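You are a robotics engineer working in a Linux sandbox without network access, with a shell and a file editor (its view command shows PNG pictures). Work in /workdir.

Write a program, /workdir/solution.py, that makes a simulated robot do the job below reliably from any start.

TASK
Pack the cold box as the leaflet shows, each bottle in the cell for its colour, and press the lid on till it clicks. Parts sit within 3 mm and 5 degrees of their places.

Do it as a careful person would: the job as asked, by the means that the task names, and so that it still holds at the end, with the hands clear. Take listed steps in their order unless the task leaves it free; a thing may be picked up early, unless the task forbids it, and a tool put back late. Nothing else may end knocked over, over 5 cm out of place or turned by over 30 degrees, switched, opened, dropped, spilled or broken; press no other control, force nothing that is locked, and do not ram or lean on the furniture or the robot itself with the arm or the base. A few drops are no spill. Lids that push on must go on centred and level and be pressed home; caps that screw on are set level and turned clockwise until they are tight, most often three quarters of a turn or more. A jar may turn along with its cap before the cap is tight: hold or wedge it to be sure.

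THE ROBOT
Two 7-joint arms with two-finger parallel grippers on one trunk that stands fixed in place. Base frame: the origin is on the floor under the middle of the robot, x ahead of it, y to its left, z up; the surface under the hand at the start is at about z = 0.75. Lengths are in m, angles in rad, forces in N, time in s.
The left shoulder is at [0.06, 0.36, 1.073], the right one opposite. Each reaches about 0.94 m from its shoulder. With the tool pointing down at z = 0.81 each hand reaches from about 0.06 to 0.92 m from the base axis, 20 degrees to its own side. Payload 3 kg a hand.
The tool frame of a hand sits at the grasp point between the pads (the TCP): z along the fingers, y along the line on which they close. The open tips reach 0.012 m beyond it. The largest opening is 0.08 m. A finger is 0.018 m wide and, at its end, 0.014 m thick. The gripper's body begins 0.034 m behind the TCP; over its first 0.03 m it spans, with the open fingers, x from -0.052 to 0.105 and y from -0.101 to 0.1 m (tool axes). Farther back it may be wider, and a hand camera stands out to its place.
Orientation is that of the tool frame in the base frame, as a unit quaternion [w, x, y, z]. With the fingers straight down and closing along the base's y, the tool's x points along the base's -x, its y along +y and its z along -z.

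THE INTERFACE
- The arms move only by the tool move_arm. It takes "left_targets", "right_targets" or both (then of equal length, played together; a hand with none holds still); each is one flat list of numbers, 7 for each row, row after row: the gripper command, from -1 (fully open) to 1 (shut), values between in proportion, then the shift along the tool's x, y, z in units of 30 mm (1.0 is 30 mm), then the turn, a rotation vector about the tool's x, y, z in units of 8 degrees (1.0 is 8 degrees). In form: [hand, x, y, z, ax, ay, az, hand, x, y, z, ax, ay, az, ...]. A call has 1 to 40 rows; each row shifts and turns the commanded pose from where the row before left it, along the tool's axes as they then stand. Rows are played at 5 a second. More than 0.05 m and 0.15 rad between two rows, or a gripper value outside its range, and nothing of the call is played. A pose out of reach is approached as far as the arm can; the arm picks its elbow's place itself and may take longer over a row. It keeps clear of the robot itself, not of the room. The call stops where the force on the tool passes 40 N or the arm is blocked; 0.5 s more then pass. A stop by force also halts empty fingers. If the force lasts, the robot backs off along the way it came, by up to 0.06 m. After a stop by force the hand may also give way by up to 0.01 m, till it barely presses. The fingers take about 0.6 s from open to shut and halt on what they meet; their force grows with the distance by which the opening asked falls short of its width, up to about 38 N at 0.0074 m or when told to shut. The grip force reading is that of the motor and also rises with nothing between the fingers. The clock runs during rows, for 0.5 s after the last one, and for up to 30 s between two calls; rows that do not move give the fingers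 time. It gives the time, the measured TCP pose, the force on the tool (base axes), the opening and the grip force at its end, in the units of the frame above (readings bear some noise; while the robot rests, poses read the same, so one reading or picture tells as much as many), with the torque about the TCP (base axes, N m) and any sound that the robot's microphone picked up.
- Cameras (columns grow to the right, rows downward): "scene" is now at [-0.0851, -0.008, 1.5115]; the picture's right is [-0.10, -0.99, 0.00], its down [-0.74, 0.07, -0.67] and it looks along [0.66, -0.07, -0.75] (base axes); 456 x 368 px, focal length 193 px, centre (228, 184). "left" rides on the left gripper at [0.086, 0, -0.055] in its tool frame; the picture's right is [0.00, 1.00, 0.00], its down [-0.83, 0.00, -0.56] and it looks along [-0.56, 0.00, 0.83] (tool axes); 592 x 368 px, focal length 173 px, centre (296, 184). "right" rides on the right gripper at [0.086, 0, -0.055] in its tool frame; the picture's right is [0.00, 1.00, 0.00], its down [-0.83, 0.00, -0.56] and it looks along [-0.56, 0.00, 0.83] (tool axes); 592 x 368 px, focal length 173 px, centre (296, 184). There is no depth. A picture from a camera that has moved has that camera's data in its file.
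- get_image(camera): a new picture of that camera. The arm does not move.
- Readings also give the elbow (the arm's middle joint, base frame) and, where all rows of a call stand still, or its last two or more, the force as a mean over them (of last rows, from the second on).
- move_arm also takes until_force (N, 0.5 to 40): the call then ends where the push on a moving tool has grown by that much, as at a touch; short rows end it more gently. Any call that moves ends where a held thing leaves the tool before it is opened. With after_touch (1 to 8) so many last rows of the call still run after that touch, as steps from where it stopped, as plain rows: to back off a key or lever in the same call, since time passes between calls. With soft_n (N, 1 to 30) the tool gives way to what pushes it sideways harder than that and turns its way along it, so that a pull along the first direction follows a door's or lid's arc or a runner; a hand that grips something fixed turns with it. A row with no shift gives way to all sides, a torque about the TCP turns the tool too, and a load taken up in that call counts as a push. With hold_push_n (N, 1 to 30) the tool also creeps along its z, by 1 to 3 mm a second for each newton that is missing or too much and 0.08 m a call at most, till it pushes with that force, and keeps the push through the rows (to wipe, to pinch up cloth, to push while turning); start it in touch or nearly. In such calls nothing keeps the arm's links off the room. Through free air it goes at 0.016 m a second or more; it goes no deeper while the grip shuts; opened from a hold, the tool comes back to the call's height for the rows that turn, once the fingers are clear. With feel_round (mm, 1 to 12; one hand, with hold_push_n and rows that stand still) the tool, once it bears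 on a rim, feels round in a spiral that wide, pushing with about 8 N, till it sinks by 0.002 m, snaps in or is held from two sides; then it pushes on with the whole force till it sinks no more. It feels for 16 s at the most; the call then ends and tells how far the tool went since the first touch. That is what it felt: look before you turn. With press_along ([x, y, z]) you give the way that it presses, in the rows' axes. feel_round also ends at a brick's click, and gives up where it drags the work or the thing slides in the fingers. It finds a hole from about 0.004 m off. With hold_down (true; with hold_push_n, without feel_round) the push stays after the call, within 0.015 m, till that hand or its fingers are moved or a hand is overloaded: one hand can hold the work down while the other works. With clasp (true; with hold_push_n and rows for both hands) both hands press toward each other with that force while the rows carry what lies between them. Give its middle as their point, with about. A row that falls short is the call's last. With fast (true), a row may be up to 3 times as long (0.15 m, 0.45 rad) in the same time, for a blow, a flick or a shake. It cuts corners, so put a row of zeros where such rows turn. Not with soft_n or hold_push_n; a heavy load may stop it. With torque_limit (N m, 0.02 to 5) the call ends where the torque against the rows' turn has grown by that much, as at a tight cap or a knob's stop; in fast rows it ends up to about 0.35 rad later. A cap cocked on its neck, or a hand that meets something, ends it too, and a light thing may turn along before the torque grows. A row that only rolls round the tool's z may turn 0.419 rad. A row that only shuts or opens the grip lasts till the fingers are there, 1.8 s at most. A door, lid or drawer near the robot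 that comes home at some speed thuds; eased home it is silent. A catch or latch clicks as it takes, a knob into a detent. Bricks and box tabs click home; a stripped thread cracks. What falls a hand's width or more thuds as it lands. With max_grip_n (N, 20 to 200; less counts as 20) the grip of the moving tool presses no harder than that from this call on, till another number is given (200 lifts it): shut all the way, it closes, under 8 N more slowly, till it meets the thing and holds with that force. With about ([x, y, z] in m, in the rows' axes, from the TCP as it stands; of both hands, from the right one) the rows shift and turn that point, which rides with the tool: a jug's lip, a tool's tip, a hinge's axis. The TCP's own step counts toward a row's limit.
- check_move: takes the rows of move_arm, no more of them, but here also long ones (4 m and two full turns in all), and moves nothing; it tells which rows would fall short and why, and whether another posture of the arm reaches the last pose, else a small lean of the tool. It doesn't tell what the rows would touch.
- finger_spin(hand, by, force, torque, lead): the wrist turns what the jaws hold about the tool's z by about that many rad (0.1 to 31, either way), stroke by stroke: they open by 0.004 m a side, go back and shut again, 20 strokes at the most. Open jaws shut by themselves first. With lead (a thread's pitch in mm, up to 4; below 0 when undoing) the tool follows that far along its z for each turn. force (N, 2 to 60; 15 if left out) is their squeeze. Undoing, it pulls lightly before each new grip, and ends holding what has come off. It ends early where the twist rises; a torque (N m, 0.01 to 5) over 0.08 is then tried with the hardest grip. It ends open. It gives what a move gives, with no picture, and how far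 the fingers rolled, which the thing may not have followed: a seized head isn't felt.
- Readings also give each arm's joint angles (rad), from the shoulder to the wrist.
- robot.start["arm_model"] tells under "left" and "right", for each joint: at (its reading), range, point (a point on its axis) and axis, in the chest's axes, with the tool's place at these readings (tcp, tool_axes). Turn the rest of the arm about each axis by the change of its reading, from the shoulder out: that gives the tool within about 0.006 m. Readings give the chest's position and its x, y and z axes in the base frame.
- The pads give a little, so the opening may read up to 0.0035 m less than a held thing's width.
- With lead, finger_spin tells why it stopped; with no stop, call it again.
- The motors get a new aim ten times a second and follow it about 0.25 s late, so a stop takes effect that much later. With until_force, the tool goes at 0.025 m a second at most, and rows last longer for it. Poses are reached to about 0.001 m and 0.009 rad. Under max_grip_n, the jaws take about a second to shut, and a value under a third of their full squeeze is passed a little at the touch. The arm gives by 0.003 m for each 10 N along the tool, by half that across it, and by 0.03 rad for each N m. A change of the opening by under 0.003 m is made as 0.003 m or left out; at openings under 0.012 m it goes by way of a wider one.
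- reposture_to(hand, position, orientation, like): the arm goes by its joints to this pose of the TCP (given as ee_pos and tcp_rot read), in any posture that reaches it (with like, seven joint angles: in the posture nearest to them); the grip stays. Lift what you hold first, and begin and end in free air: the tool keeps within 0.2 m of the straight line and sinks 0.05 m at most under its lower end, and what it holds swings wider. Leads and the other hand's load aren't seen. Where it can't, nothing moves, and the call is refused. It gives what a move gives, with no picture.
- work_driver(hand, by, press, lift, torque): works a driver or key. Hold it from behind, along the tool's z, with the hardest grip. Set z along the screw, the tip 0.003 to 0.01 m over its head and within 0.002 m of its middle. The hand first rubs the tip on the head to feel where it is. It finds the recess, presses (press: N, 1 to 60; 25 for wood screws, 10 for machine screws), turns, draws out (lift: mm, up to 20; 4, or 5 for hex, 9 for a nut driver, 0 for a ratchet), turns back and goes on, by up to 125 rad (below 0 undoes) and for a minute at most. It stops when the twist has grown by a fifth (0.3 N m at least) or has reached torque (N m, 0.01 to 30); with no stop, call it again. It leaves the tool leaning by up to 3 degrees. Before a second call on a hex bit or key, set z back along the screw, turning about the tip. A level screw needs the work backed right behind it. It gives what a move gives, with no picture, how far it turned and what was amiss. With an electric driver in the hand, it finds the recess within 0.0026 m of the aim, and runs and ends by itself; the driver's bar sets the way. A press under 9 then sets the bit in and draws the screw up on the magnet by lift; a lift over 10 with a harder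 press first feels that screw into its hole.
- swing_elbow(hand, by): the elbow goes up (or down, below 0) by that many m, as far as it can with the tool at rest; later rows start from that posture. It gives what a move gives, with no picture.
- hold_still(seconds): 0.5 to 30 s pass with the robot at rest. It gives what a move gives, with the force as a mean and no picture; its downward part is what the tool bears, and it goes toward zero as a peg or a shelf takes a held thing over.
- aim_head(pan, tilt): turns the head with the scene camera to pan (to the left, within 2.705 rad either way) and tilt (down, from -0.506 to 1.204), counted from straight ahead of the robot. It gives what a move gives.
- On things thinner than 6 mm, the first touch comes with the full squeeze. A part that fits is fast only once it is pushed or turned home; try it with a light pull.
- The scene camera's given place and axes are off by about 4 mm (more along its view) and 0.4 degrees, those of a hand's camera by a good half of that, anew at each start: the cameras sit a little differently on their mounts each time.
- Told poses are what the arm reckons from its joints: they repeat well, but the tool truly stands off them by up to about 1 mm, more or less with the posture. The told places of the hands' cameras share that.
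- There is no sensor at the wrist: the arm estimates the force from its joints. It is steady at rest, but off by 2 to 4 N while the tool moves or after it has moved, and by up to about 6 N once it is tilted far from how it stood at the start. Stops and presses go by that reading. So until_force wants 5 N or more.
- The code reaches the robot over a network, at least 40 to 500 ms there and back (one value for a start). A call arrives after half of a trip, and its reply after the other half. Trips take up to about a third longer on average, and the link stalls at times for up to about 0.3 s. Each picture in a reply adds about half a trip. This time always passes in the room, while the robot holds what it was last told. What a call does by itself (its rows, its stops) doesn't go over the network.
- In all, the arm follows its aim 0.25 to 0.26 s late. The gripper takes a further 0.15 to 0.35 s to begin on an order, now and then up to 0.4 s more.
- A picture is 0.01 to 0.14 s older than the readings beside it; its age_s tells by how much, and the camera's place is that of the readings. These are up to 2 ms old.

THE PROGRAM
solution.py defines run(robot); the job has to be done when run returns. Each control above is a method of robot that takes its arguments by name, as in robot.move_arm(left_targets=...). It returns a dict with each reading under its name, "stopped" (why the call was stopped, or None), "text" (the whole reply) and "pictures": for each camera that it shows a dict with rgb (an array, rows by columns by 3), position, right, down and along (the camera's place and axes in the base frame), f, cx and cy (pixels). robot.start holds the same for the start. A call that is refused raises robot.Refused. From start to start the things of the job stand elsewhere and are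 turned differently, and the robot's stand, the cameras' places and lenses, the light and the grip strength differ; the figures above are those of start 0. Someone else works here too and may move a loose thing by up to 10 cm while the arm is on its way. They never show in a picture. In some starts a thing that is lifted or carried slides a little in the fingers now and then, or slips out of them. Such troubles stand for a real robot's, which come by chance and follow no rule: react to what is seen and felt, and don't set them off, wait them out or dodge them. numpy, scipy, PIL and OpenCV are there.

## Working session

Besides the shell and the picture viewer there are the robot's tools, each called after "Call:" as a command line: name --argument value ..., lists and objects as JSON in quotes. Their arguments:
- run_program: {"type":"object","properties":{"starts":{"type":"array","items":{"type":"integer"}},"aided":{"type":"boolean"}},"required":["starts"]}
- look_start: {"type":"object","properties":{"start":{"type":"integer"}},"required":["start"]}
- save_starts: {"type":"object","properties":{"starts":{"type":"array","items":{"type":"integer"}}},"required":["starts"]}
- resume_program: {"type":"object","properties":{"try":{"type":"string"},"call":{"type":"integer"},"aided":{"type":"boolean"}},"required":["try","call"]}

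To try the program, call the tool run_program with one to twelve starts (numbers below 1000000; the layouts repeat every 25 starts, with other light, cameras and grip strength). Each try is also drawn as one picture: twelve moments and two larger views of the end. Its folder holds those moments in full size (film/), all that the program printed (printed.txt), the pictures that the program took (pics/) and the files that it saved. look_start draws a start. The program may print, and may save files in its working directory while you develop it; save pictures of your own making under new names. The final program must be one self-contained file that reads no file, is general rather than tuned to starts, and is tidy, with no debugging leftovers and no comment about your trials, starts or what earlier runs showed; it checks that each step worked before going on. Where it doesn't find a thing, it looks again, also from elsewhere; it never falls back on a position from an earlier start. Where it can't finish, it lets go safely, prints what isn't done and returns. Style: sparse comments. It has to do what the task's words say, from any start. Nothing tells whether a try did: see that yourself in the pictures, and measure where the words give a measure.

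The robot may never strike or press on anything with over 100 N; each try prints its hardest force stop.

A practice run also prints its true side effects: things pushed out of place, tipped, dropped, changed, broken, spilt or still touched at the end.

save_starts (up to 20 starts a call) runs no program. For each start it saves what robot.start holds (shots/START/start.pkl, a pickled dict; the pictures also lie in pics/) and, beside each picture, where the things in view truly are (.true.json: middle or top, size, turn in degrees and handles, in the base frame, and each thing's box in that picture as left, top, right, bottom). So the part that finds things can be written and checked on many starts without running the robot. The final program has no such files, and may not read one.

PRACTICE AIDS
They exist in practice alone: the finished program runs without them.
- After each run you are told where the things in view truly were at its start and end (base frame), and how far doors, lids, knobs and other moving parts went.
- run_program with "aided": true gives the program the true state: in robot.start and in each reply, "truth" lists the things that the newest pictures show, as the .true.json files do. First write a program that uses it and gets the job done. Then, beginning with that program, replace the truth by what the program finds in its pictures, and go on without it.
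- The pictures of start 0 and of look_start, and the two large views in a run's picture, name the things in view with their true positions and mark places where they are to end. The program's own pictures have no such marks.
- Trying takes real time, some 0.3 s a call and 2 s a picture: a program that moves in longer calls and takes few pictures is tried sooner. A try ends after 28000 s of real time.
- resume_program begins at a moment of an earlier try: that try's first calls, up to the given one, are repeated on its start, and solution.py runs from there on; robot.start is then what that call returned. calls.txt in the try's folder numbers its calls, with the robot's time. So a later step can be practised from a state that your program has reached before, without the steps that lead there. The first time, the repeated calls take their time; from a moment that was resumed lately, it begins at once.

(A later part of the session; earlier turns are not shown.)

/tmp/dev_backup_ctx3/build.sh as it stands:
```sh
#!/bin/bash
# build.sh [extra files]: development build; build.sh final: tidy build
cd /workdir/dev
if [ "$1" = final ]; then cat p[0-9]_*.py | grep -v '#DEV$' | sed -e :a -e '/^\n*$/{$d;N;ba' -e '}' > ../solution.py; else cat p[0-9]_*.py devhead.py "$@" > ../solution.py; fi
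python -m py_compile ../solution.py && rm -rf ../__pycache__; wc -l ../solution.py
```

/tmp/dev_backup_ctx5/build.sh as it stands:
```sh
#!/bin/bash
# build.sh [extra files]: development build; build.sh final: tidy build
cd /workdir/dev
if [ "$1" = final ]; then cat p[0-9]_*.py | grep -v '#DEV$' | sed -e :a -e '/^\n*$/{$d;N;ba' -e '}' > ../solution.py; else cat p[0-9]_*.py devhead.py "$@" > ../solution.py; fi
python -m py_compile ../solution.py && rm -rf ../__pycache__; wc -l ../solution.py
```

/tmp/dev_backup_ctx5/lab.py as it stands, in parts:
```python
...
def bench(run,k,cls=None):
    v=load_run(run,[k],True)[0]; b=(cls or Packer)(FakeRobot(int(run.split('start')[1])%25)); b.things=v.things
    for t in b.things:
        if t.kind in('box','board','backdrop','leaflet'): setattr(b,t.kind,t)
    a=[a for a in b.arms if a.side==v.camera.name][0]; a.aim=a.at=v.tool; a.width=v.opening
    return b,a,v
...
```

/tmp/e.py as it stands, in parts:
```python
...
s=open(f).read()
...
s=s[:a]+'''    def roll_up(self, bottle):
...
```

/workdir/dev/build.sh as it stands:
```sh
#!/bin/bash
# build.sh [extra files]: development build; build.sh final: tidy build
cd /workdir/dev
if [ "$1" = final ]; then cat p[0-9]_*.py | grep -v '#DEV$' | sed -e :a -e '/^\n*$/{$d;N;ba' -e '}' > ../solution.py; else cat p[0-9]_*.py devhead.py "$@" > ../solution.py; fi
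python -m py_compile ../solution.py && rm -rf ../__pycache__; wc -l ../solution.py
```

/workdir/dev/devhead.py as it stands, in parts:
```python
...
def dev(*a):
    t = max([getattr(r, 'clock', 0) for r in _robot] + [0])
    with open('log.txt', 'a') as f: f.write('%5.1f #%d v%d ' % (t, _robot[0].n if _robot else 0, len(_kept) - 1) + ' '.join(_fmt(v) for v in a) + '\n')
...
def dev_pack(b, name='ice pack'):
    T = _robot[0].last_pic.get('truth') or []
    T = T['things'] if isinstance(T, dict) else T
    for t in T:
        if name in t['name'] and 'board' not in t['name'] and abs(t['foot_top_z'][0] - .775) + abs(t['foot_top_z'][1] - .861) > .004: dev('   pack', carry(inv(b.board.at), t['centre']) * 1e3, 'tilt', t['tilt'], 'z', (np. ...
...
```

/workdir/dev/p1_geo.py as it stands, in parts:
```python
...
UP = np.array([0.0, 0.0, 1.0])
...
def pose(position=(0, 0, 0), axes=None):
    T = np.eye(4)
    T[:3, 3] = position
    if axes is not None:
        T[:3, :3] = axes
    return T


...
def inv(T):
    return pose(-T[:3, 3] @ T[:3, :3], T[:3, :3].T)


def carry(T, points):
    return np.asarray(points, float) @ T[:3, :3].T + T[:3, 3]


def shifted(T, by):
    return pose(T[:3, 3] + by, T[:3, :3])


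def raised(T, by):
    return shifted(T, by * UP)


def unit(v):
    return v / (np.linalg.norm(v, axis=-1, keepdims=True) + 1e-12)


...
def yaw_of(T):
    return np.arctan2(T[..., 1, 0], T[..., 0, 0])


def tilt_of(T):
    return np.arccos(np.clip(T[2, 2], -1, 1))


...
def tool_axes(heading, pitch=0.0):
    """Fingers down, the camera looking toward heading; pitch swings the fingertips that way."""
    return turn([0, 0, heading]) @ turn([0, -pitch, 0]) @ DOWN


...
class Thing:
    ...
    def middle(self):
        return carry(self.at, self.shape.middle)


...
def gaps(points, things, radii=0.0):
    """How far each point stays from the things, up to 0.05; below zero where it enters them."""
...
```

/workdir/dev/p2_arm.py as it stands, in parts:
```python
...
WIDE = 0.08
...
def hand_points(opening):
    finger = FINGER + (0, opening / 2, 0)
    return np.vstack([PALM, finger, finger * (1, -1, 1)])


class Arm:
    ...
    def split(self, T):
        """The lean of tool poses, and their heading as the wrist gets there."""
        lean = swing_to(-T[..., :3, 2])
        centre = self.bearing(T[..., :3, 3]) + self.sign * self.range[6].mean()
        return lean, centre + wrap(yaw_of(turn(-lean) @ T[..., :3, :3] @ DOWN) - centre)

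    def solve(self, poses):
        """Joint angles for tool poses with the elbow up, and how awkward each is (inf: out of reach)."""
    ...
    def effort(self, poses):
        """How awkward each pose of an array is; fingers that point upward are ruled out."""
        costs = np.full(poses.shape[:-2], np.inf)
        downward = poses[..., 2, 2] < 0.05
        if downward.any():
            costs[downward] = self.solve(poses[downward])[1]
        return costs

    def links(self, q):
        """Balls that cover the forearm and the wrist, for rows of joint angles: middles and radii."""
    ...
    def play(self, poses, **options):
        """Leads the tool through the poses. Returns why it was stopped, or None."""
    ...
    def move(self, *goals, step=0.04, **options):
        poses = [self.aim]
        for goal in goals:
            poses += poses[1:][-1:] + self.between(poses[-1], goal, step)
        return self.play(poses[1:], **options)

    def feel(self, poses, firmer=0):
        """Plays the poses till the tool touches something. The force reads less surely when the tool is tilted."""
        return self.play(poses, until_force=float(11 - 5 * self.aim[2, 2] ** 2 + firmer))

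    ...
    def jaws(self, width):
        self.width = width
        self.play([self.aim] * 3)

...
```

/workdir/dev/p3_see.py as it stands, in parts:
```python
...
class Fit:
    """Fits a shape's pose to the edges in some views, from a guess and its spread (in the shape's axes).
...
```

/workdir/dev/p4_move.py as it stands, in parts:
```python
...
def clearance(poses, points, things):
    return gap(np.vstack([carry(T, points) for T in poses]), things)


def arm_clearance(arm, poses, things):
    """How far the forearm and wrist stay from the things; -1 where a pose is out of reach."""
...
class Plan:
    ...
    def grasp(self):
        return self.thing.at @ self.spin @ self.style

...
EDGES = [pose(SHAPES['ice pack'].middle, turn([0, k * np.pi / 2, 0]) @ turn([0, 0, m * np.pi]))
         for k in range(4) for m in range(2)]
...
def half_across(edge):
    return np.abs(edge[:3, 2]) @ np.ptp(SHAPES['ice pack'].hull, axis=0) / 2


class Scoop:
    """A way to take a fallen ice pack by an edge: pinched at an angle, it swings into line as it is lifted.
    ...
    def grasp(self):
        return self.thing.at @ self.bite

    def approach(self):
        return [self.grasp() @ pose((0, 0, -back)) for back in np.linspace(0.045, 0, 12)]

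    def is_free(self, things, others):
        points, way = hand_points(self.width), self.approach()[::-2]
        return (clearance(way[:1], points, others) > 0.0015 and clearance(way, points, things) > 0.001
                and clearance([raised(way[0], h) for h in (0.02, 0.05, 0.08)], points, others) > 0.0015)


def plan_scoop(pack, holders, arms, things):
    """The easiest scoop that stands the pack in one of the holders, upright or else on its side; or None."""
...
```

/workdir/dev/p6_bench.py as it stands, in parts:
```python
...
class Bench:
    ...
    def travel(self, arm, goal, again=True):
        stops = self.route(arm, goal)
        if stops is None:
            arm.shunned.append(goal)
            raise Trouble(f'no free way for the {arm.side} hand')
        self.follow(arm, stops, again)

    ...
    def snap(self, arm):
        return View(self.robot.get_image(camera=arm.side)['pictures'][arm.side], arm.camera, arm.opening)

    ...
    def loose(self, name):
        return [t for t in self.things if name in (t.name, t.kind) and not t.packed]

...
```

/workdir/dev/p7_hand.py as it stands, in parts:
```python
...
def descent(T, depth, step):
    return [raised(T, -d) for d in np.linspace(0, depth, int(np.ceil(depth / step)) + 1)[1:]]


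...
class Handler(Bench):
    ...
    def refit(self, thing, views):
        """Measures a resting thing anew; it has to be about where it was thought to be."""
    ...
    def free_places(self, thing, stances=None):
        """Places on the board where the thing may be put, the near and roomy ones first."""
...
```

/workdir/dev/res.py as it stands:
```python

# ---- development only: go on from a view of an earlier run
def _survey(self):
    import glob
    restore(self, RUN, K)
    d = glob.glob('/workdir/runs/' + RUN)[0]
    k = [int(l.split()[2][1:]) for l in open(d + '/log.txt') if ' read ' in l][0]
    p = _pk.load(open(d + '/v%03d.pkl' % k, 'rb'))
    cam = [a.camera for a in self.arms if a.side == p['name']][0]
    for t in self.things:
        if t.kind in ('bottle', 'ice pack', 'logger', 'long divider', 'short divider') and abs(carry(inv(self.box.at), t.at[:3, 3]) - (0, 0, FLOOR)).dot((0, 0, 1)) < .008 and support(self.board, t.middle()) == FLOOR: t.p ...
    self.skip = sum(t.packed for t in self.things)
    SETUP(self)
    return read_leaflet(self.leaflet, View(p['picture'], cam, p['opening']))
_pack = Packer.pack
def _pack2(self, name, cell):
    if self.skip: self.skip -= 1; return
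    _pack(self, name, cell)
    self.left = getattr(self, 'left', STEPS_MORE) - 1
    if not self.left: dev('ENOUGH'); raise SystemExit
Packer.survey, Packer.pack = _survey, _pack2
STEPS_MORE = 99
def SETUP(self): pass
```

View /workdir/v/a.png

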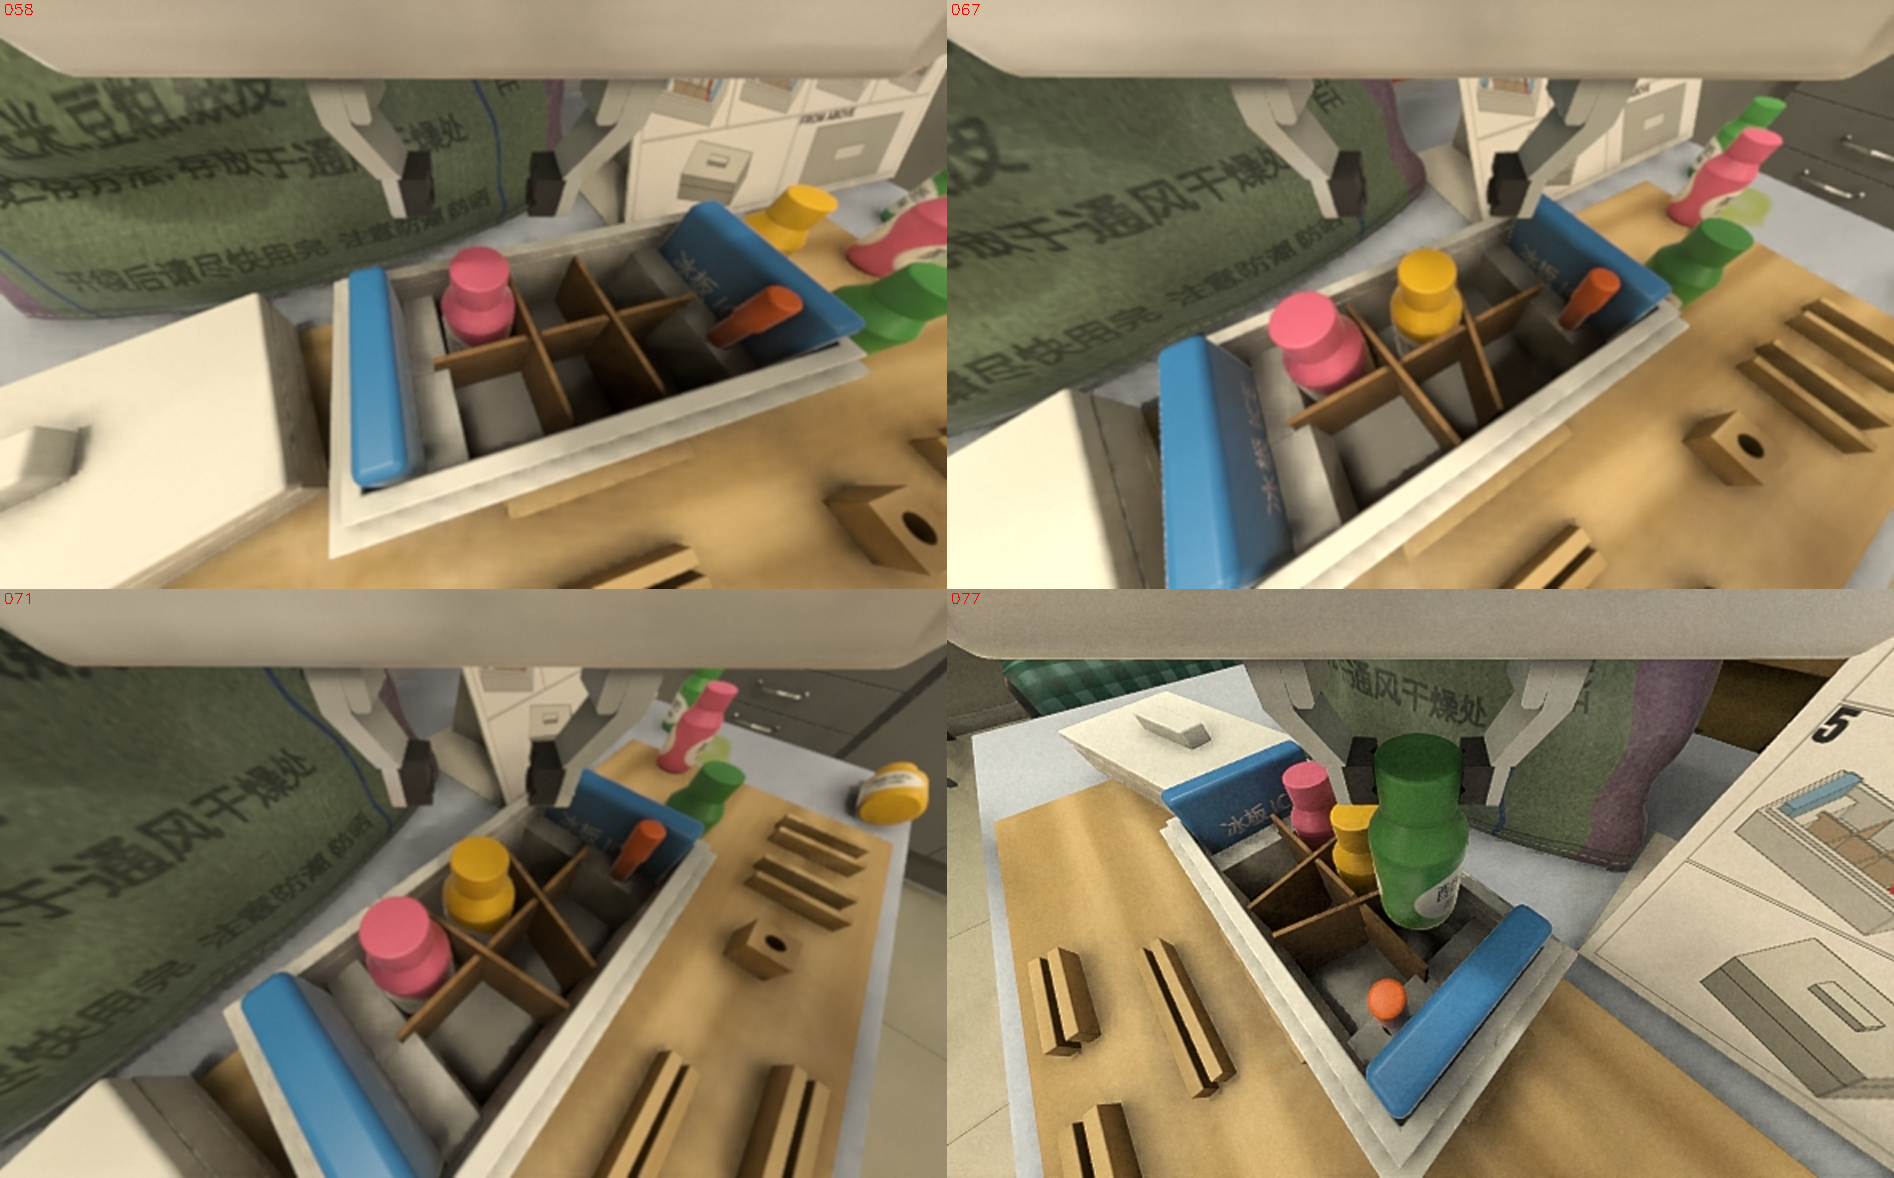

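```bash
cd /workdir/dev; cat > t73.py <<'E'
from lab import *
b,a,v=bench('066_start161',77)
p=b.loose('ice pack')[0]; L=inv(b.board.at)@p.at; print(L.round(2))
for t in b.loose('bottle'): print(t.name,(carry(inv(b.board.at),t.middle())*1e3).round(),np.degrees(tilt_of(t.at)).round())
def tryit(tag):
    t=time.time(); s=plan_scoop(p,b.free_places(p),b.arms,b.things)
    print(tag,s and (s.arm.side,s.cost,np.degrees(s.attack),(inv(b.board.at)@s.grasp())[:3,2].round(2),s.target[2,2]),time.time()-t,flush=True)
tryit('all')
allt=list(b.things)
for t in b.loose('bottle'):
    if np.linalg.norm(t.middle()-p.middle())<.25:
        b.things=[x for x in allt if x is not t]; tryit('without %s %s'%(t.name,(carry(inv(b.board.at),t.middle())*1e3).round()))
b.things=[x for x in allt if x.kind!='bottle']; tryit('none')
E
python t73.py
```

```text
[[ 1.    0.   -0.04  0.29]
 [ 0.04 -0.    1.   -0.09]
 [ 0.   -1.   -0.    0.01]
 [ 0.    0.    0.    1.  ]]
yellow bottle [199.  42.  46.] 0.0
yellow bottle [ 390. -188.   42.] 0.0
pink bottle [-140. -125.   46.] 0.0
pink bottle [249.  51.  21.] 90.0
green bottle [423.  82.  37.] 0.0
green bottle [  62. -126.   46.] 0.0
all None 5.257159233093262
without yellow bottle [199.  42.  46.] None 4.901208877563477
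without yellow bottle [ 390. -188.   42.] None 4.981524229049683
without pink bottle [249.  51.  21.] None 4.916599273681641
without green bottle [423.  82.  37.] None 4.870164394378662
without green bottle [  62. -126.   46.] None 5.034661769866943
none None 3.813210964202881
```

```bash
cd /workdir/dev; cat > t74.py <<'E'
from lab import *
b,a,v=bench('066_start161',77)
pack=b.loose('ice pack')[0]
print((b.board.at[:3,3]).round(3),np.degrees(yaw_of(b.board.at)))
for mode in('all','none'):
    things=[x for x in b.things if x.kind!='bottle' or mode=='all']
    others=[t for t in things if t is not pack]; holders=b.free_places(pack)
    tops = [top for top in EDGES if top[2, 2] > -0.5]
    places = np.array([T @ pose(half_across(top) * UP) @ inv(top) for T in holders for top in tops]).reshape(-1, 4, 4)
    edges = [edge for edge in EDGES if (pack.at @ edge)[2, 1] > -0.3 and (pack.at @ edge)[2, 2] > -0.5]
    for edge in edges:
        scoops=[]
        for grip in itertools.product([edge], np.linspace(-0.03, 0.03, 5), np.radians((0, 25, -25, 48, -48)), (0, np.pi)):
            for attack in np.radians((0, 15, 30, 45, 57, 68)):
                tried = (Scoop(pack, *grip, attack, depth) for depth in (0.02, 0.016, 0.012, 0.009, 0.007))
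                scoops += itertools.islice((s for s in tried if s.is_free(things, others)), 1)
        print(mode,'edge in pack',edge[:3,2].round(),'in board',(inv(b.board.at)@pack.at@edge)[:3,2].round(1),'free',len(scoops),sorted({(round(np.degrees(s.attack))) for s in scoops}))
        for arm in b.arms if scoops else []:
            c=arm.effort(np.array([s.grasp() for s in scoops])); ok=[s for s,k in zip(scoops,c) if k<np.inf]
            ok2=[s for s in ok if arm_clearance(arm, s.approach()[::5] + [raised(s.grasp(), 0.08)], others) > 0]
            n=[0,0,0]
            for s in ok2:
                puts=places@s.style
                for put,e in zip(puts,arm.effort(puts)):
                    if e<np.inf:
                        n[0]+=1
                        if clearance([put], hand_points(0.034), others) > 0.004:
                            n[1]+=1; n[2]+=arm_clearance(arm, [put, raised(put, 0.05)], others) > 0
            print('     ',arm.side,'reach',len(ok),'clear',len(ok2),'puts',n)
E
python t74.py
```

```text
[0.774 0.004 0.759] -135.03668959388546
all edge in pack [0. 0. 1.] in board [-0.  1. -0.] free 0 []
all edge in pack [1. 0. 0.] in board [1. 0. 0.] free 0 []
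all edge in pack [ 0.  0. -1.] in board [ 0. -1.  0.] free 0 []
all edge in pack [-1.  0. -0.] in board [-1. -0. -0.] free 0 []
none edge in pack [0. 0. 1.] in board [-0.  1. -0.] free 0 []
none edge in pack [1. 0. 0.] in board [1. 0. 0.] free 0 []
none edge in pack [ 0.  0. -1.] in board [ 0. -1.  0.] free 0 []
none edge in pack [-1.  0. -0.] in board [-1. -0. -0.] free 0 []
```

```bash
cd /workdir/dev; cat > t75.py <<'E'
from lab import *
b,a,v=bench('066_start161',77)
pack=b.loose('ice pack')[0]
print((inv(b.board.at)@pack.at).round(4))
things=[x for x in b.things if x.kind!='bottle']; others=[t for t in things if t is not pack]
edge=[edge for edge in EDGES if (pack.at @ edge)[2, 1] > -0.3 and (inv(b.board.at)@pack.at @ edge)[0, 2] > 0.5][0]
for h in(0,np.pi):
  for attack in np.radians((45,57,68,75)):
    for depth in (0.012,0.009,0.007,0.005):
        s=Scoop(pack,edge,0,0,h,attack,depth); P,way=hand_points(s.width),s.approach()[::-2]
        print(h,np.degrees(attack).round(),depth,'w %.0f'%(s.width*1e3),'others %.1f pack %.1f'%(clearance(way,P,others)*1e3,clearance(way,P,[pack])*1e3),'tipz %.1f'%(1e3*(carry(way[0],P)[:,2].min()-b.board.at[2,3])))
E
python t75.py; grep -h -A7 "SCOOP" ../runs/0[2-6]*/log.txt | grep "SCOOP\|under\| shut\| up \|TROUBLE\|pack \[" | cut -c1-210 | head -70
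```

```text
[[ 0.9994  0.0018 -0.0357  0.2889]
 [ 0.0357 -0.0043  0.9994 -0.0922]
 [ 0.0016 -1.     -0.0043  0.0101]
 [ 0.      0.      0.      1.    ]]
0 45.0 0.012 w 44 others -23.1 pack 2.8 tipz -32.1
0 45.0 0.009 w 41 others -22.0 pack 0.7 tipz -31.1
0 45.0 0.007 w 39 others -21.3 pack 2.1 tipz -30.4
0 45.0 0.005 w 37 others -20.6 pack 3.5 tipz -29.7
0 57.0 0.012 w 57 others -10.0 pack 1.9 tipz -17.2
0 57.0 0.009 w 52 others -8.7 pack 1.7 tipz -14.7
0 57.0 0.007 w 49 others -9.7 pack 2.7 tipz -13.0
0 57.0 0.005 w 46 others -8.8 pack 2.7 tipz -11.3
0 68.0 0.012 w 80 others -9.8 pack 0.9 tipz -14.4
0 68.0 0.009 w 73 others -9.4 pack 1.9 tipz -11.7
0 68.0 0.007 w 68 others -9.8 pack 1.9 tipz -9.9
0 68.0 0.005 w 63 others -7.9 pack 1.9 tipz -8.0
0 75.0 0.012 w 80 others -8.0 pack -9.0 tipz -8.1
0 75.0 0.009 w 80 others -6.6 pack -6.0 tipz -6.6
0 75.0 0.007 w 80 others -5.6 pack -4.0 tipz -5.7
0 75.0 0.005 w 80 others -4.6 pack 0.1 tipz -4.7
3.141592653589793 45.0 0.012 w 44 others -23.1 pack 2.8 tipz -32.1
3.141592653589793 45.0 0.009 w 41 others -22.0 pack 0.7 tipz -31.1
3.141592653589793 45.0 0.007 w 39 others -21.3 pack 2.1 tipz -30.4
3.141592653589793 45.0 0.005 w 37 others -20.6 pack 3.5 tipz -29.7
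3.141592653589793 57.0 0.012 w 57 others -10.0 pack 1.9 tipz -17.2
3.141592653589793 57.0 0.009 w 52 others -8.7 pack 1.7 tipz -14.7
3.141592653589793 57.0 0.007 w 49 others -9.7 pack 2.7 tipz -13.0
3.141592653589793 57.0 0.005 w 46 others -8.8 pack 2.7 tipz -11.3
3.141592653589793 68.0 0.012 w 80 others -9.8 pack 0.9 tipz -14.4
3.141592653589793 68.0 0.009 w 73 others -9.4 pack 1.9 tipz -11.7
3.141592653589793 68.0 0.007 w 68 others -9.8 pack 1.9 tipz -9.9
3.141592653589793 68.0 0.005 w 63 others -7.9 pack 1.9 tipz -8.0
3.141592653589793 75.0 0.012 w 80 others -8.0 pack -9.0 tipz -8.1
3.141592653589793 75.0 0.009 w 80 others -6.6 pack -6.0 tipz -6.6
3.141592653589793 75.0 0.007 w 80 others -5.6 pack -4.0 tipz -5.7
3.141592653589793 75.0 0.005 w 80 others -4.6 pack 0.1 tipz -4.7
280.3 #6 v2 SCOOP right cost 2.79 attack 57 style [-47.0 0.0 28.0] [1.0 0.0 0.0] tcp [295.3 -161.1 42.9] z [-0.0 0.5 -0.8] to [315.0 -147.0 43.0] putz [-0.0 1.0 -0.0]
296.1 #11 v4 refit ice pack [95.5 96.5] 246 [-1.5 1.2 0.1 -19.5 2.7 -14.1] 162 164 1
300.7 #13 v4 under [-0.5 -0.4 0.1 -2.8 -4.8 2.9] [-0.8 -1.5 2.4]
300.7 #14 v5    pack [280.8 -145.8 26.4] tilt 90 z [16.0 36.0]
306.8 #16 v6    pack [280.8 -134.5 26.4] tilt 90 z [16.0 36.0]
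311.2 #18 v7    pack [280.8 -134.5 26.4] tilt 90 z [16.0 36.0]
  0.0 #0 v-1 SCOOP right cost 2.79 attack 57 style [-47.0 0.0 28.0] [1.0 0.0 0.0] tcp [295.4 -161.6 42.8] z [0.0 0.5 -0.8] to [315.0 -147.0 43.0] putz [-0.0 1.0 -0.0]
290.4 #6 v0    pack [280.8 -142.9 26.4] tilt 90 z [16.0 36.0]
292.0 #8 v1    pack [280.1 -142.2 27.4] tilt 90 z [16.0 38.0]
  0.0 #0 v-1 SCOOP right cost 2.79 attack 57 style [-47.0 0.0 28.0] [1.0 0.0 0.0] tcp [295.2 -175.7 33.7] z [0.0 0.5 -0.8] to [315.0 -147.0 43.0] putz [-0.0 1.0 -0.0]
284.3 #3 v0 refit ice pack [96.4] 135 [-1.6 0.1 0.1 -9.1 -6.0 -7.5] 88.5 89.2 1
288.9 #6 v1    pack [280.8 -145.8 26.4] tilt 90 z [16.0 36.0]
296.6 #9 v2    pack [280.8 -144.3 27.4] tilt 90 z [15.0 39.0]
298.1 #15 v6 SCOOP right cost 3.89 attack 57 style [52.0 0.0 58.0] [-1.0 0.0 -0.0] tcp [265.0 -176.9 33.4] z [-0.0 0.5 -0.8] to [315.0 -147.0 43.0] putz [0.0 1.0 0.0]
313.9 #19 v8 refit ice pack [95.4 96.8] 258 [0.2 -0.1 -0.4 13.7 0.2 -9.1] 171 171 1
318.4 #21 v8 under [-0.2 -0.6 0.3 0.2 0.7 0.9] [0.6 -1.5 1.9]
318.4 #22 v9    pack [280.8 -145.8 26.4] tilt 90 z [16.0 36.0]
321.3 #23 v9 shut 43.5 [-0.3 -2.9 10.0]
321.3 #24 v10    pack [280.1 -143.6 28.4] tilt 90 z [15.0 41.0]
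327.0 #25 v10 up 20.2 [1.2 -1.8 -3.0]
327.0 #26 v11    pack [280.1 -145.0 82.4] tilt 90 z [38.0 127.0]
353.1 #15 v6 SCOOP right cost 1.75 attack 15 style [45.3 0.0 73.0] [-1.0 0.0 -0.0] tcp [172.3 -188.4 35.4] z [-0.0 1.0 -0.3] to [315.0 -147.0 43.0] putz [-0.0 1.0 -0.0]
377.9 #19 v8 refit ice pack [94.6 91.7] 218 [1.1 0.5 -0.5 -1.4 0.3 -1.0] 140 142 1
383.2 #21 v8 under [-0.1 -0.4 0.3 -2.1 1.8 1.0] [2.7 0.2 -0.3]
383.2 #22 v9    pack [201.8 -145.6 29.3] tilt 82 z [13.0 45.0]
385.6 #23 v9 shut 23 [2.1 0.2 2.2]
385.6 #24 v10    pack [201.8 -145.6 30.3] tilt 82 z [13.0 47.0]
389.5 #25 v10 up 19.8 [4.0 1.1 -2.9]
389.5 #26 v11    pack [201.1 -144.9 66.3] tilt 82 z [39.0 93.0]
309.3 #142 v41 SCOOP right cost 4.44 attack 57 style [-52.0 -0.0 73.0] [1.0 0.0 0.0] tcp [274.2 -156.1 33.8] z [-0.0 0.5 -0.8] to [315.0 -147.0 43.0] putz [0.0 1.0 0.0]
339.8 #153 v46 refit ice pack [94.5 93.3] 218 [0.0 0.0 -0.3 9.1 0.2 -1.5] 135 135 1
344.4 #155 v46 under [0.6 -0.1 -0.6 2.6 -1.7 2.2] [1.0 -0.5 0.7]
344.4 #156 v47    pack [302.5 -123.8 25.9] tilt 90 z [16.0 36.0]
347.0 #157 v47 shut 37.5 [1.8 0.2 7.4]
347.0 #158 v48    pack [303.5 -118.8 26.9] tilt 87 z [9.0 45.0]
414.8 #182 v53 SCOOP right cost 1.57 attack 15 style [-48.3 -0.0 58.0] [1.0 0.0 0.0] tcp [188.3 -188.7 33.6] z [-0.0 1.0 -0.3] to [235.0 -147.0 43.0] putz [-0.0 1.0 0.0]
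441.5 #187 v55 refit ice pack [93.6 94.1] 225 [-0.2 -0.1 -0.1 3.5 -2.9 -0.3] 150 149 1
446.1 #189 v55 under [0.7 -0.4 1.3 -2.5 -4.2 -3.0] [-1.2 -0.9 1.4]
446.1 #190 v56    pack [202.3 -143.2 29.0] tilt 82 z [13.0 45.0]
448.2 #191 v56 shut 22.7 [-0.9 -1.1 2.8]
448.2 #192 v57    pack [203.0 -142.5 30.0] tilt 82 z [13.0 46.0]
451.7 #193 v57 up 19.8 [-0.6 -0.9 -2.0]
451.7 #194 v58    pack [202.3 -141.8 65.0] tilt 82 z [37.0 92.0]
362.1 #184 v54 SCOOP left cost 0.917 attack 15 style [3.4 -0.0 75.1] [0.4 -0.0 -0.9] tcp [195.4 -10.3 104.9] z [-0.8 0.4 -0.5] to [235.0 -147.0 43.0] putz [-0.0 -0.4 -0.9]
386.9 #188 v56 refit ice pack [86.3 95.8] 198 [-0.9 1.2 0.2 3.7 4.2 3.1] 129 129 1
390.9 #190 v56 under [0.2 -0.3 -0.2 0.5 3.3 1.9] [0.7 1.1 1.5]
390.9 #191 v57    pack [167.1 -12.4 96.0] tilt 72 z [73.0 119.0]
392.6 #192 v57 shut 20.8 [0.7 4.2 2.5]
392.6 #193 v58    pack [-105.9 -2.0 57.1] tilt 0 z [14.0 100.0]
392.6 #193 v58    pack [169.1 -12.4 94.0] tilt 61 z [65.0 124.0]
395.7 #194 v58 up 19.8 [0.2 1.9 -1.0]
357.3 #161 v50 SCOOP right cost 3.03 attack 45 style [-47.9 0.0 73.0] [0.9 0.0 -0.4] tcp [231.0 -182.3 35.9] z [-0.2 0.6 -0.7] to [235.0 -147.0 43.0] putz [0.0 0.9 -0.4]
381.9 #166 v52 refit ice pack [95.7 96.3] 246 [-0.9 0.0 0.7 -5.9 -1.1 0.3] 170 170 1
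386.7 #168 v52 under [-0.0 -0.2 0.2 -1.5 0.1 2.5] [0.6 1.2 -1.3]
389.0 #170 v53 shut 33.8 [2.4 0.0 12.0]
394.4 #172 v54 up 19.7 [1.7 0.4 -2.9]
304.5 #152 v44 SCOOP right cost 5 attack 68 style [0.0 0.0 89.9] [0.0 0.0 -1.0] tcp [302.9 -142.4 34.0] z [0.4 -0.0 -0.9] to [235.0 -147.0 43.0] putz [0.0 0.0 -1.0]
320.6 #156 v46 refit ice pack [95.5 93.9] 258 [-0.1 -0.3 -0.2 -11.0 -0.2 -16.7] 175 177 1
324.6 #158 v46 under [-0.3 0.2 -0.1 5.0 -0.7 0.3] [-1.4 2.1 2.9]
330.8 #160 v47 shut 47.1 [0.6 0.2 15.5]
336.8 #162 v48 up 20.1 [0.2 -0.2 -2.6]
265.7 #141 v41 SCOOP right cost 3.71 attack 57 style [-52.0 0.0 43.0] [1.0 0.0 0.0] tcp [203.7 -176.3 35.7] z [-0.1 0.5 -0.8] to [315.0 -147.0 49.0] putz [0.0 -0.0 -1.0]
292.5 #152 v46 refit ice pack [85.5 91.3] 236 [0.8 0.7 0.9 -0.6 2.1 -2.1] 137 139 1
296.5 #154 v46 under [-0.4 0.2 -0.9 -0.3 -0.3 0.9] [-1.5 -0.5 2.8]
296.5 #155 v47    pack [203.6 -146.5 28.9] tilt 82 z [13.0 45.0]
298.2 #156 v47 shut 41.2 [0.4 -0.9 13.7]
298.2 #157 v48    pack [202.6 -140.5 31.9] tilt 83 z [12.0 52.0]
330.0 #169 v50 SCOOP right cost 0.765 attack 15 style [0.0 0.0 7.7] [-0.0 0.0 1.0] tcp [316.1 -179.2 49.0] z [-0.3 1.0 -0.0] to [315.0 -147.0 43.0] putz [0.0 -0.0 -1.0]
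348.9 #173 v52 refit ice pack [93.3 93.4] 210 [1.7 1.8 -2.8 12.5 0.3 -4.4] 126 135 1
352.9 #175 v52 under [0.2 -0.1 0.1 -2.6 3.8 -3.2] [0.3 1.1 -1.9]
```

```bash
cd /workdir/runs/066_start161; awk '$2>=212 && $2<=234' joints.txt; grep -h "blocked" ../0[3-6]*/log.txt | cut -c1-150; cd /workdir/dev; cat > t76.py <<'E'
from lab import *
b,a,v=bench('066_start161',57)
print((inv(b.board.at)@v.tool).round(3))
q,c=a.solve([v.tool]); print(q.round(2),c)
for Q in (q,np.array([[float(x) for x in re.findall(r'\[(.*?)\]',[l for l in open('/workdir/runs/066_start161/joints.txt') if int(l.split()[1])<=220][-1])[0].split()]])):
    m,r=a.links(Q); print(Q); print(np.c_[carry(inv(b.board.at),m)*1e3,r*1e3,gaps(m,b.things,r)*1e3].round())
E
python t76.py
```

```text
r 213 47 27 [-0.1 0.8 0.3 1.5 0.0 1.2 0.6] [0.1 0.8 0.0 1.5 0.3 1.3 0.5]
r 219 23 63 [0.8 1.3 -0.4 0.8 -1.1 0.2 1.6] [0.6 1.3 0.0 0.8 -1.5 0.3 1.7]
r 230 44 27 [-0.1 0.8 0.3 1.5 0.1 1.2 0.6] [0.1 0.8 0.0 1.5 0.3 1.2 0.5]
564.3 #222 v57 STOP stopped in row 8 (right hand): the arm was blocked (forearm on something outside); the commanded pose is now the measured one
570.8 #226 v58 STOP stopped in row 12 (right hand): the arm was blocked (forearm on something outside); the commanded pose is now the measured one
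[[ 0.394 -0.501 -0.771 -0.136]
 [-0.228 -0.866  0.446 -0.126]
 [-0.89   0.    -0.456  0.13 ]
 [ 0.     0.     0.     1.   ]]
[[ 0.63  1.26  0.    0.78 -1.49  0.33  1.66]] [1.00304112]
[[ 0.63447141  1.26085104  0.          0.78296832 -1.48538814  0.33261452  1.65758877]]
[[ 440. -198.  332.   65.   50.]
 [ 346. -184.  307.   65.   50.]
 [ 252. -169.  281.   65.   50.]
 [ 158. -155.  256.   65.   50.]
 [  39. -132.  284.   55.   50.]
 [  65. -141.  231.   55.   50.]
 [  91. -150.  177.   55.   30.]
 [ -32. -186.  191.   50.   50.]
 [   3. -207.  211.   50.   50.]
 [  42. -229.  234.   50.   50.]]
[[ 0.8  1.3 -0.4  0.8 -1.1  0.2  1.6]]
[[ 437. -219.  326.   65.   50.]
 [ 345. -200.  299.   65.   50.]
 [ 252. -180.  273.   65.   50.]
 [ 160. -160.  246.   65.   50.]
 [  42. -130.  273.   55.   50.]
 [  67. -140.  220.   55.   50.]
 [  92. -150.  166.   55.   19.]
 [ -30. -185.  182.   50.   50.]
 [   4. -205.  202.   50.   50.]
 [  43. -228.  225.   50.   50.]]
```

```bash
cd /workdir/dev; grep -n "v76 TROUBLE" ../runs/066_start161/log.txt; cat > x.py <<'E'
RUN, K, STEPS_MORE = '066_start161', 76, 3
def SETUP(self):
    pack = self.loose('ice pack')[0]; arm = self.arms[1]
    def show(tag):
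        self.snap(arm); dev(tag, 'open', arm.opening * 1e3, arm.force, carry(inv(self.board.at), arm.at[:3, 3]) * 1e3); dev_pack(self)
    edge = [e for e in EDGES if (pack.at @ e)[2, 1] > 0.5 and (inv(self.board.at) @ pack.at @ e)[0, 2] > 0.5][0]
    a = np.radians(76)
    best = []
    for h in (0, np.pi):
        s = Scoop(pack, edge, 0, 0, h, a, 0.001); best.append((arm.effort(s.grasp()[None])[0], h, s))
    s = min(best, key=lambda o: o[0])[2]
    arm.width = WIDE
    self.travel(arm, raised(s.grasp(), 0.06))
    self.refit(pack, [self.snap(arm)])
    E_ = pack.at @ edge; out = unit(E_[:3, 2] * (1, 1, 0)); G = s.grasp()
    sgn = np.sign(G[:3, 1] @ out)
    tipB = np.array([0, sgn * 0.04, 0.012])
    spot = E_[:3, 3] + out * (half_across(edge) + 0.002); spot[2] = self.board.at[2, 3] + 0.004
    G = shifted(G, spot - carry(G, tipB))
    arm.move(raised(G, 0.02)); arm.feel(descent(arm.aim, 0.024, 0.002)); show('down')
    dev('off', (arm.at[:3, 3] - G[:3, 3]) * 1e3)
    start = arm.aim
    for w in (0.074, 0.068, 0.06, 0.05, 0.04):
        arm.width = w
        T = shifted(start, sgn * G[:3, 1] * (0.08 - w) / 2 + UP * (0.078 - w) * 0.3)
        arm.play([T] * 3); show('w %.0f' % (w * 1e3))
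    arm.width = 0; arm.play([T] * 3); show('shut')
    for k in range(3):
        arm.move(raised(arm.aim, 0.015), step=0.004); show('up')
    raise SystemExit
E
./build.sh res.py x.py
```

```text
169:692.0 #276 v76 TROUBLE no grip on the ice pack
2480 ../solution.py
```

Call:
resume_program --try "066_start161" --call 276 --aided true

```text
start 161: the program ran to its end; ended at 732 s after 24 calls; force stops 0; side effects: none; picture: runs/067_start161/film.png
truly, at the start (base frame, m): long divider middle [0.708, 0.112, 0.787], turned -135.0 degrees; short divider middle [0.714, 0.198, 0.787], turned -135.0 degrees; short divider middle [0.622, 0.106, 0.787], turned -135.0 degrees; ice pack middle [0.504, -0.059, 0.802], turned -135.0 degrees; ice pack middle [0.448, -0.115, 0.802], turned -135.0 degrees; pink yoghurt bottle middle [0.605, -0.247, 0.805], turned -172.0 degrees; yellow yoghurt bottle middle [0.366, -0.137, 0.805], turned -17.0 degrees; green yoghurt bottle middle [0.6, -0.126, 0.805], turned -33.0 degrees; yellow yoghurt bottle middle [0.662, -0.167, 0.805], turned -135.0 degrees; green yoghurt bottle middle [0.532, -0.353, 0.796], turned -70.0 degrees; pink yoghurt bottle middle [0.566, -0.18, 0.805], turned 130.0 degrees; temperature logger middle [0.575, -0.002, 0.803], turned -135.0 degrees; cold box lid middle [0.955, 0.274, 0.795], turned 66.0 degrees; cold box leaflet middle [0.694, -0.408, 0.883], turned -135.0 degrees; cold box middle [0.774, 0.004, 0.801], turned -135.0 degrees; packing board middle [0.73, 0.047, 0.767], turned -135.0 degrees
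truly, at the end (base frame, m): long divider middle [0.774, 0.003, 0.803], turned -135.0 degrees; short divider middle [0.792, 0.02, 0.803], turned 135.0 degrees; short divider middle [0.757, -0.015, 0.803], turned 135.0 degrees; ice pack middle [0.85, 0.079, 0.818], turned -135.0 degrees; ice pack middle [0.549, -0.151, 0.769], turned -25.0 degrees; pink yoghurt bottle middle [0.785, 0.191, 0.805], turned -149.0 degrees; yellow yoghurt bottle middle [0.366, -0.137, 0.805], turned -17.0 degrees; green yoghurt bottle middle [0.641, 0.049, 0.805], turned -16.0 degrees; yellow yoghurt bottle middle [0.662, -0.167, 0.805], turned -135.0 degrees; green yoghurt bottle middle [0.532, -0.353, 0.796], turned -70.0 degrees; pink yoghurt bottle middle [0.633, -0.208, 0.78], turned 62.0 degrees; temperature logger middle [0.575, -0.002, 0.803], turned -135.0 degrees; cold box lid middle [0.955, 0.274, 0.795], turned 65.0 degrees; cold box leaflet middle [0.694, -0.408, 0.883], turned -135.0 degrees; packing board middle [0.73, 0.047, 0.767], turned -135.0 degrees; cold box middle [0.774, 0.003, 0.801], turned -135.0 degrees
```

```bash
cd /workdir/runs/067_start161; cat log.txt | grep -v "234.8\|KEY" | cut -c1-160
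```

```text
703.0 #3 v0 refit ice pack [96.6] 142 [-0.2 -0.5 -0.1 -0.7 -1.6 0.3] 99.3 99.4 1
708.5 #6 v1 down open 80 [0.4 1.8 1.8] [302.3 -47.8 25.6]
708.5 #6 v1    pack [287.1 -49.2 10.3] tilt 90 z [0.0 20.0]
708.5 #6 v1 off [0.6 -0.7 0.2]
710.9 #8 v2 w 74 open 74 [0.6 1.5 1.7] [304.9 -48.4 25.6]
710.9 #8 v2    pack [287.1 -49.2 10.3] tilt 90 z [0.0 20.0]
713.3 #10 v3 w 68 open 68 [0.7 1.4 1.3] [308.3 -48.4 25.9]
713.3 #10 v3    pack [287.1 -49.2 10.3] tilt 90 z [0.0 20.0]
715.7 #12 v4 w 60 open 60 [0.9 1.3 1.7] [311.7 -48.2 27.0]
715.7 #12 v4    pack [287.1 -49.2 10.3] tilt 90 z [0.0 20.0]
718.0 #14 v5 w 50 open 50 [0.4 1.3 1.1] [316.3 -48.2 29.5]
718.0 #14 v5    pack [287.1 -49.2 10.3] tilt 90 z [0.0 20.0]
720.4 #16 v6 w 40 open 40 [0.0 1.4 1.2] [321.5 -47.7 30.4]
720.4 #16 v6    pack [287.1 -49.2 10.3] tilt 90 z [0.0 20.0]
723.1 #18 v7 shut open 0 [-1.3 0.8 5.1] [321.0 -48.0 31.9]
723.1 #18 v7    pack [268.7 -49.2 10.3] tilt 90 z [0.0 20.0]
725.6 #20 v8 up open 0 [0.2 0.8 1.5] [321.6 -47.8 45.7]
725.6 #20 v8    pack [268.7 -49.2 10.3] tilt 90 z [0.0 20.0]
728.2 #22 v9 up open 0 [0.8 -0.2 0.7] [322.0 -47.8 60.8]
728.2 #22 v9    pack [268.7 -49.2 10.3] tilt 90 z [0.0 20.0]
730.8 #24 v10 up open 0 [0.6 -0.5 -0.6] [321.8 -48.0 75.0]
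730.8 #24 v10    pack [268.7 -49.2 10.3] tilt 90 z [0.0 20.0]
```

```bash
cd /workdir/dev; cat > x.py <<'E'
RUN, K, STEPS_MORE = '066_start161', 76, 3
def SETUP(self):
    pack = self.loose('ice pack')[0]; arm = self.arms[1]
    def show(tag):
        self.snap(arm); dev(tag, 'open', arm.opening * 1e3, arm.force, carry(inv(self.board.at), arm.at[:3, 3]) * 1e3); dev_pack(self)
    edge = [e for e in EDGES if (pack.at @ e)[2, 1] > 0.5 and (inv(self.board.at) @ pack.at @ e)[0, 2] > 0.5][0]
    a = np.radians(76)
    best = []
    for h in (0, np.pi):
        s = Scoop(pack, edge, 0, 0, h, a, 0.001); best.append((arm.effort(s.grasp()[None])[0], h, s))
    s = min(best, key=lambda o: o[0])[2]
    arm.width = WIDE
    self.travel(arm, raised(s.grasp(), 0.06))
    self.refit(pack, [self.snap(arm)])
    E_ = pack.at @ edge; out = unit(E_[:3, 2] * (1, 1, 0)); G = s.grasp()
    sgn = np.sign(G[:3, 1] @ out)
    tipB = np.array([0, sgn * 0.04, 0.012])
    spot = E_[:3, 3] + out * (half_across(edge) + 0.002); spot[2] = self.board.at[2, 3] + 0.002
    G = shifted(G, spot - carry(G, tipB))
    arm.move(raised(G, 0.02)); arm.feel(descent(arm.aim, 0.024, 0.002)); show('down')
    dev('off', (arm.at[:3, 3] - G[:3, 3]) * 1e3)
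    start = arm.aim
    for w in (0.072, 0.064, 0.056, 0.048, 0.04):
        arm.width = w
        T = shifted(start, sgn * G[:3, 1] * ((0.08 - w) / 2 - 0.005) + UP * max(0, 0.066 - w) * 0.15)
        arm.play([T] * 3); show('w %.0f' % (w * 1e3))
    arm.width = 0.03; arm.play([T] * 3); show('shut')
    for k in range(3):
        arm.move(raised(arm.aim, 0.008), step=0.004); show('up')
    arm.jaws(WIDE); arm.move(raised(arm.aim, 0.05))
    views = [self.snap(arm)]
    pack.at = Fit(pack.shape, pack.at, (0.01, 0.002, 0.01, 0.02, 0.05, 0.02), views, self.others(pack)).at
    E_ = pack.at @ edge; B = self.board.at
    corner = E_[:3, 3] + out * 0.049 - B[:3, 1] * 0.043; diag = unit(out - B[:3, 1])
    spot = corner - 0.012 * diag; spot[2] = B[2, 3] + 0.015
    G = min((pose(spot, tool_axes(np.arctan2(*(k * diag)[1::-1]))) for k in (1, -1)), key=lambda T: arm.effort(T[None])[0])
    arm.width = 0.052
    self.travel(arm, raised(G, 0.04)); arm.feel(descent(arm.aim, 0.04, 0.003)); show('corner')
    arm.jaws(0); show('shut')
    for k in range(3):
        arm.move(raised(arm.aim, 0.012), step=0.004); show('up')
    raise SystemExit
E
./build.sh res.py x.py
```

```text
2492 ../solution.py
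```

Call:
resume_program --try "066_start161" --call 276 --aided true

```text
start 161: the program ran to its end; ended at 759 s after 38 calls; force stops 0; side effects: none; picture: runs/068_start161/film.png
truly, at the start (base frame, m): long divider middle [0.708, 0.112, 0.787], turned -135.0 degrees; short divider middle [0.714, 0.198, 0.787], turned -135.0 degrees; short divider middle [0.622, 0.106, 0.787], turned -135.0 degrees; ice pack middle [0.504, -0.059, 0.802], turned -135.0 degrees; ice pack middle [0.448, -0.115, 0.802], turned -135.0 degrees; pink yoghurt bottle middle [0.605, -0.247, 0.805], turned -172.0 degrees; yellow yoghurt bottle middle [0.366, -0.137, 0.805], turned -17.0 degrees; green yoghurt bottle middle [0.6, -0.126, 0.805], turned -33.0 degrees; yellow yoghurt bottle middle [0.662, -0.167, 0.805], turned -135.0 degrees; green yoghurt bottle middle [0.532, -0.353, 0.796], turned -70.0 degrees; pink yoghurt bottle middle [0.566, -0.18, 0.805], turned 130.0 degrees; temperature logger middle [0.575, -0.002, 0.803], turned -135.0 degrees; cold box lid middle [0.955, 0.274, 0.795], turned 66.0 degrees; cold box leaflet middle [0.694, -0.408, 0.883], turned -135.0 degrees; cold box middle [0.774, 0.004, 0.801], turned -135.0 degrees; packing board middle [0.73, 0.047, 0.767], turned -135.0 degrees
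truly, at the end (base frame, m): long divider middle [0.774, 0.003, 0.803], turned -135.0 degrees; short divider middle [0.792, 0.02, 0.803], turned 135.0 degrees; short divider middle [0.757, -0.015, 0.803], turned 135.0 degrees; ice pack middle [0.85, 0.079, 0.818], turned -135.0 degrees; ice pack middle [0.565, -0.154, 0.769], turned -23.0 degrees; pink yoghurt bottle middle [0.785, 0.191, 0.805], turned -149.0 degrees; yellow yoghurt bottle middle [0.366, -0.137, 0.805], turned -17.0 degrees; green yoghurt bottle middle [0.641, 0.049, 0.805], turned -16.0 degrees; yellow yoghurt bottle middle [0.662, -0.167, 0.805], turned -135.0 degrees; green yoghurt bottle middle [0.532, -0.353, 0.796], turned -70.0 degrees; pink yoghurt bottle middle [0.637, -0.21, 0.78], turned 56.0 degrees; temperature logger middle [0.575, -0.002, 0.803], turned -135.0 degrees; cold box lid middle [0.955, 0.274, 0.795], turned 66.0 degrees; cold box leaflet middle [0.694, -0.408, 0.883], turned -135.0 degrees; packing board middle [0.73, 0.047, 0.767], turned -135.0 degrees; cold box middle [0.774, 0.003, 0.801], turned -135.0 degrees
```

```bash
cd /workdir/runs/068_start161; cat log.txt | grep -v "234.8\|KEY" | cut -c1-160
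```

```text
703.0 #3 v0 refit ice pack [96.6] 142 [-0.2 -0.4 -0.1 -1.2 -1.2 -0.1] 99.2 99.3 1
708.3 #6 v1 down open 80 [0.0 1.3 2.3] [302.1 -47.4 25.6]
708.3 #6 v1    pack [287.1 -49.2 10.3] tilt 90 z [0.0 20.0]
708.3 #6 v1 off [1.0 -0.9 2.2]
710.7 #8 v2 w 72 open 72 [-0.1 0.7 2.3] [301.2 -48.2 25.7]
710.7 #8 v2    pack [282.8 -49.2 10.3] tilt 90 z [0.0 20.0]
713.0 #10 v3 w 64 open 64 [0.9 1.8 3.0] [305.2 -48.9 24.3]
713.0 #10 v3    pack [282.8 -49.2 10.3] tilt 90 z [0.0 20.0]
715.3 #12 v4 w 56 open 56.3 [1.8 2.8 4.4] [308.8 -48.7 25.2]
715.3 #12 v4    pack [282.8 -49.2 10.3] tilt 90 z [0.0 20.0]
717.8 #14 v5 w 48 open 49.8 [0.1 1.3 8.8] [313.0 -47.8 26.1]
717.8 #14 v5    pack [284.9 -48.5 10.3] tilt 90 z [0.0 20.0]
720.1 #16 v6 w 40 open 42 [0.3 1.7 10.9] [316.7 -47.8 27.0]
720.1 #16 v6    pack [284.9 -48.5 10.3] tilt 90 z [0.0 20.0]
727.3 #18 v7 shut open 35 [-1.5 -0.5 15.1] [317.2 -47.7 27.5]
727.3 #18 v7    pack [282.1 -48.5 10.3] tilt 90 z [0.0 20.0]
729.7 #20 v8 up open 30 [0.6 0.6 1.9] [317.5 -48.4 30.1]
729.7 #20 v8    pack [280.0 -49.2 10.3] tilt 90 z [0.0 20.0]
732.2 #22 v9 up open 30 [1.1 1.7 0.7] [317.3 -48.1 39.0]
732.2 #22 v9    pack [280.0 -49.2 10.3] tilt 90 z [0.0 20.0]
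734.5 #24 v10 up open 30 [0.3 1.8 1.0] [317.1 -48.2 46.8]
734.5 #24 v10    pack [280.0 -49.2 10.3] tilt 90 z [0.0 20.0]
747.1 #30 v12 corner open 52 [0.4 1.7 3.0] [319.7 -82.0 28.4]
747.1 #30 v12    pack [280.0 -49.2 10.3] tilt 90 z [0.0 20.0]
750.2 #32 v13 shut open 0 [0.5 1.8 2.7] [320.4 -81.7 28.6]
750.2 #32 v13    pack [259.5 -35.7 10.3] tilt 90 z [0.0 20.0]
752.8 #34 v14 up open 0 [0.9 1.4 1.0] [320.2 -81.6 40.1]
752.8 #34 v14    pack [259.5 -35.7 10.3] tilt 90 z [0.0 20.0]
755.3 #36 v15 up open 0 [1.4 0.8 0.8] [320.2 -81.8 52.1]
755.3 #36 v15    pack [259.5 -35.7 10.3] tilt 90 z [0.0 20.0]
757.9 #38 v16 up open 0 [1.2 2.0 0.2] [320.2 -81.8 64.2]
757.9 #38 v16    pack [259.5 -35.7 10.3] tilt 90 z [0.0 20.0]
```

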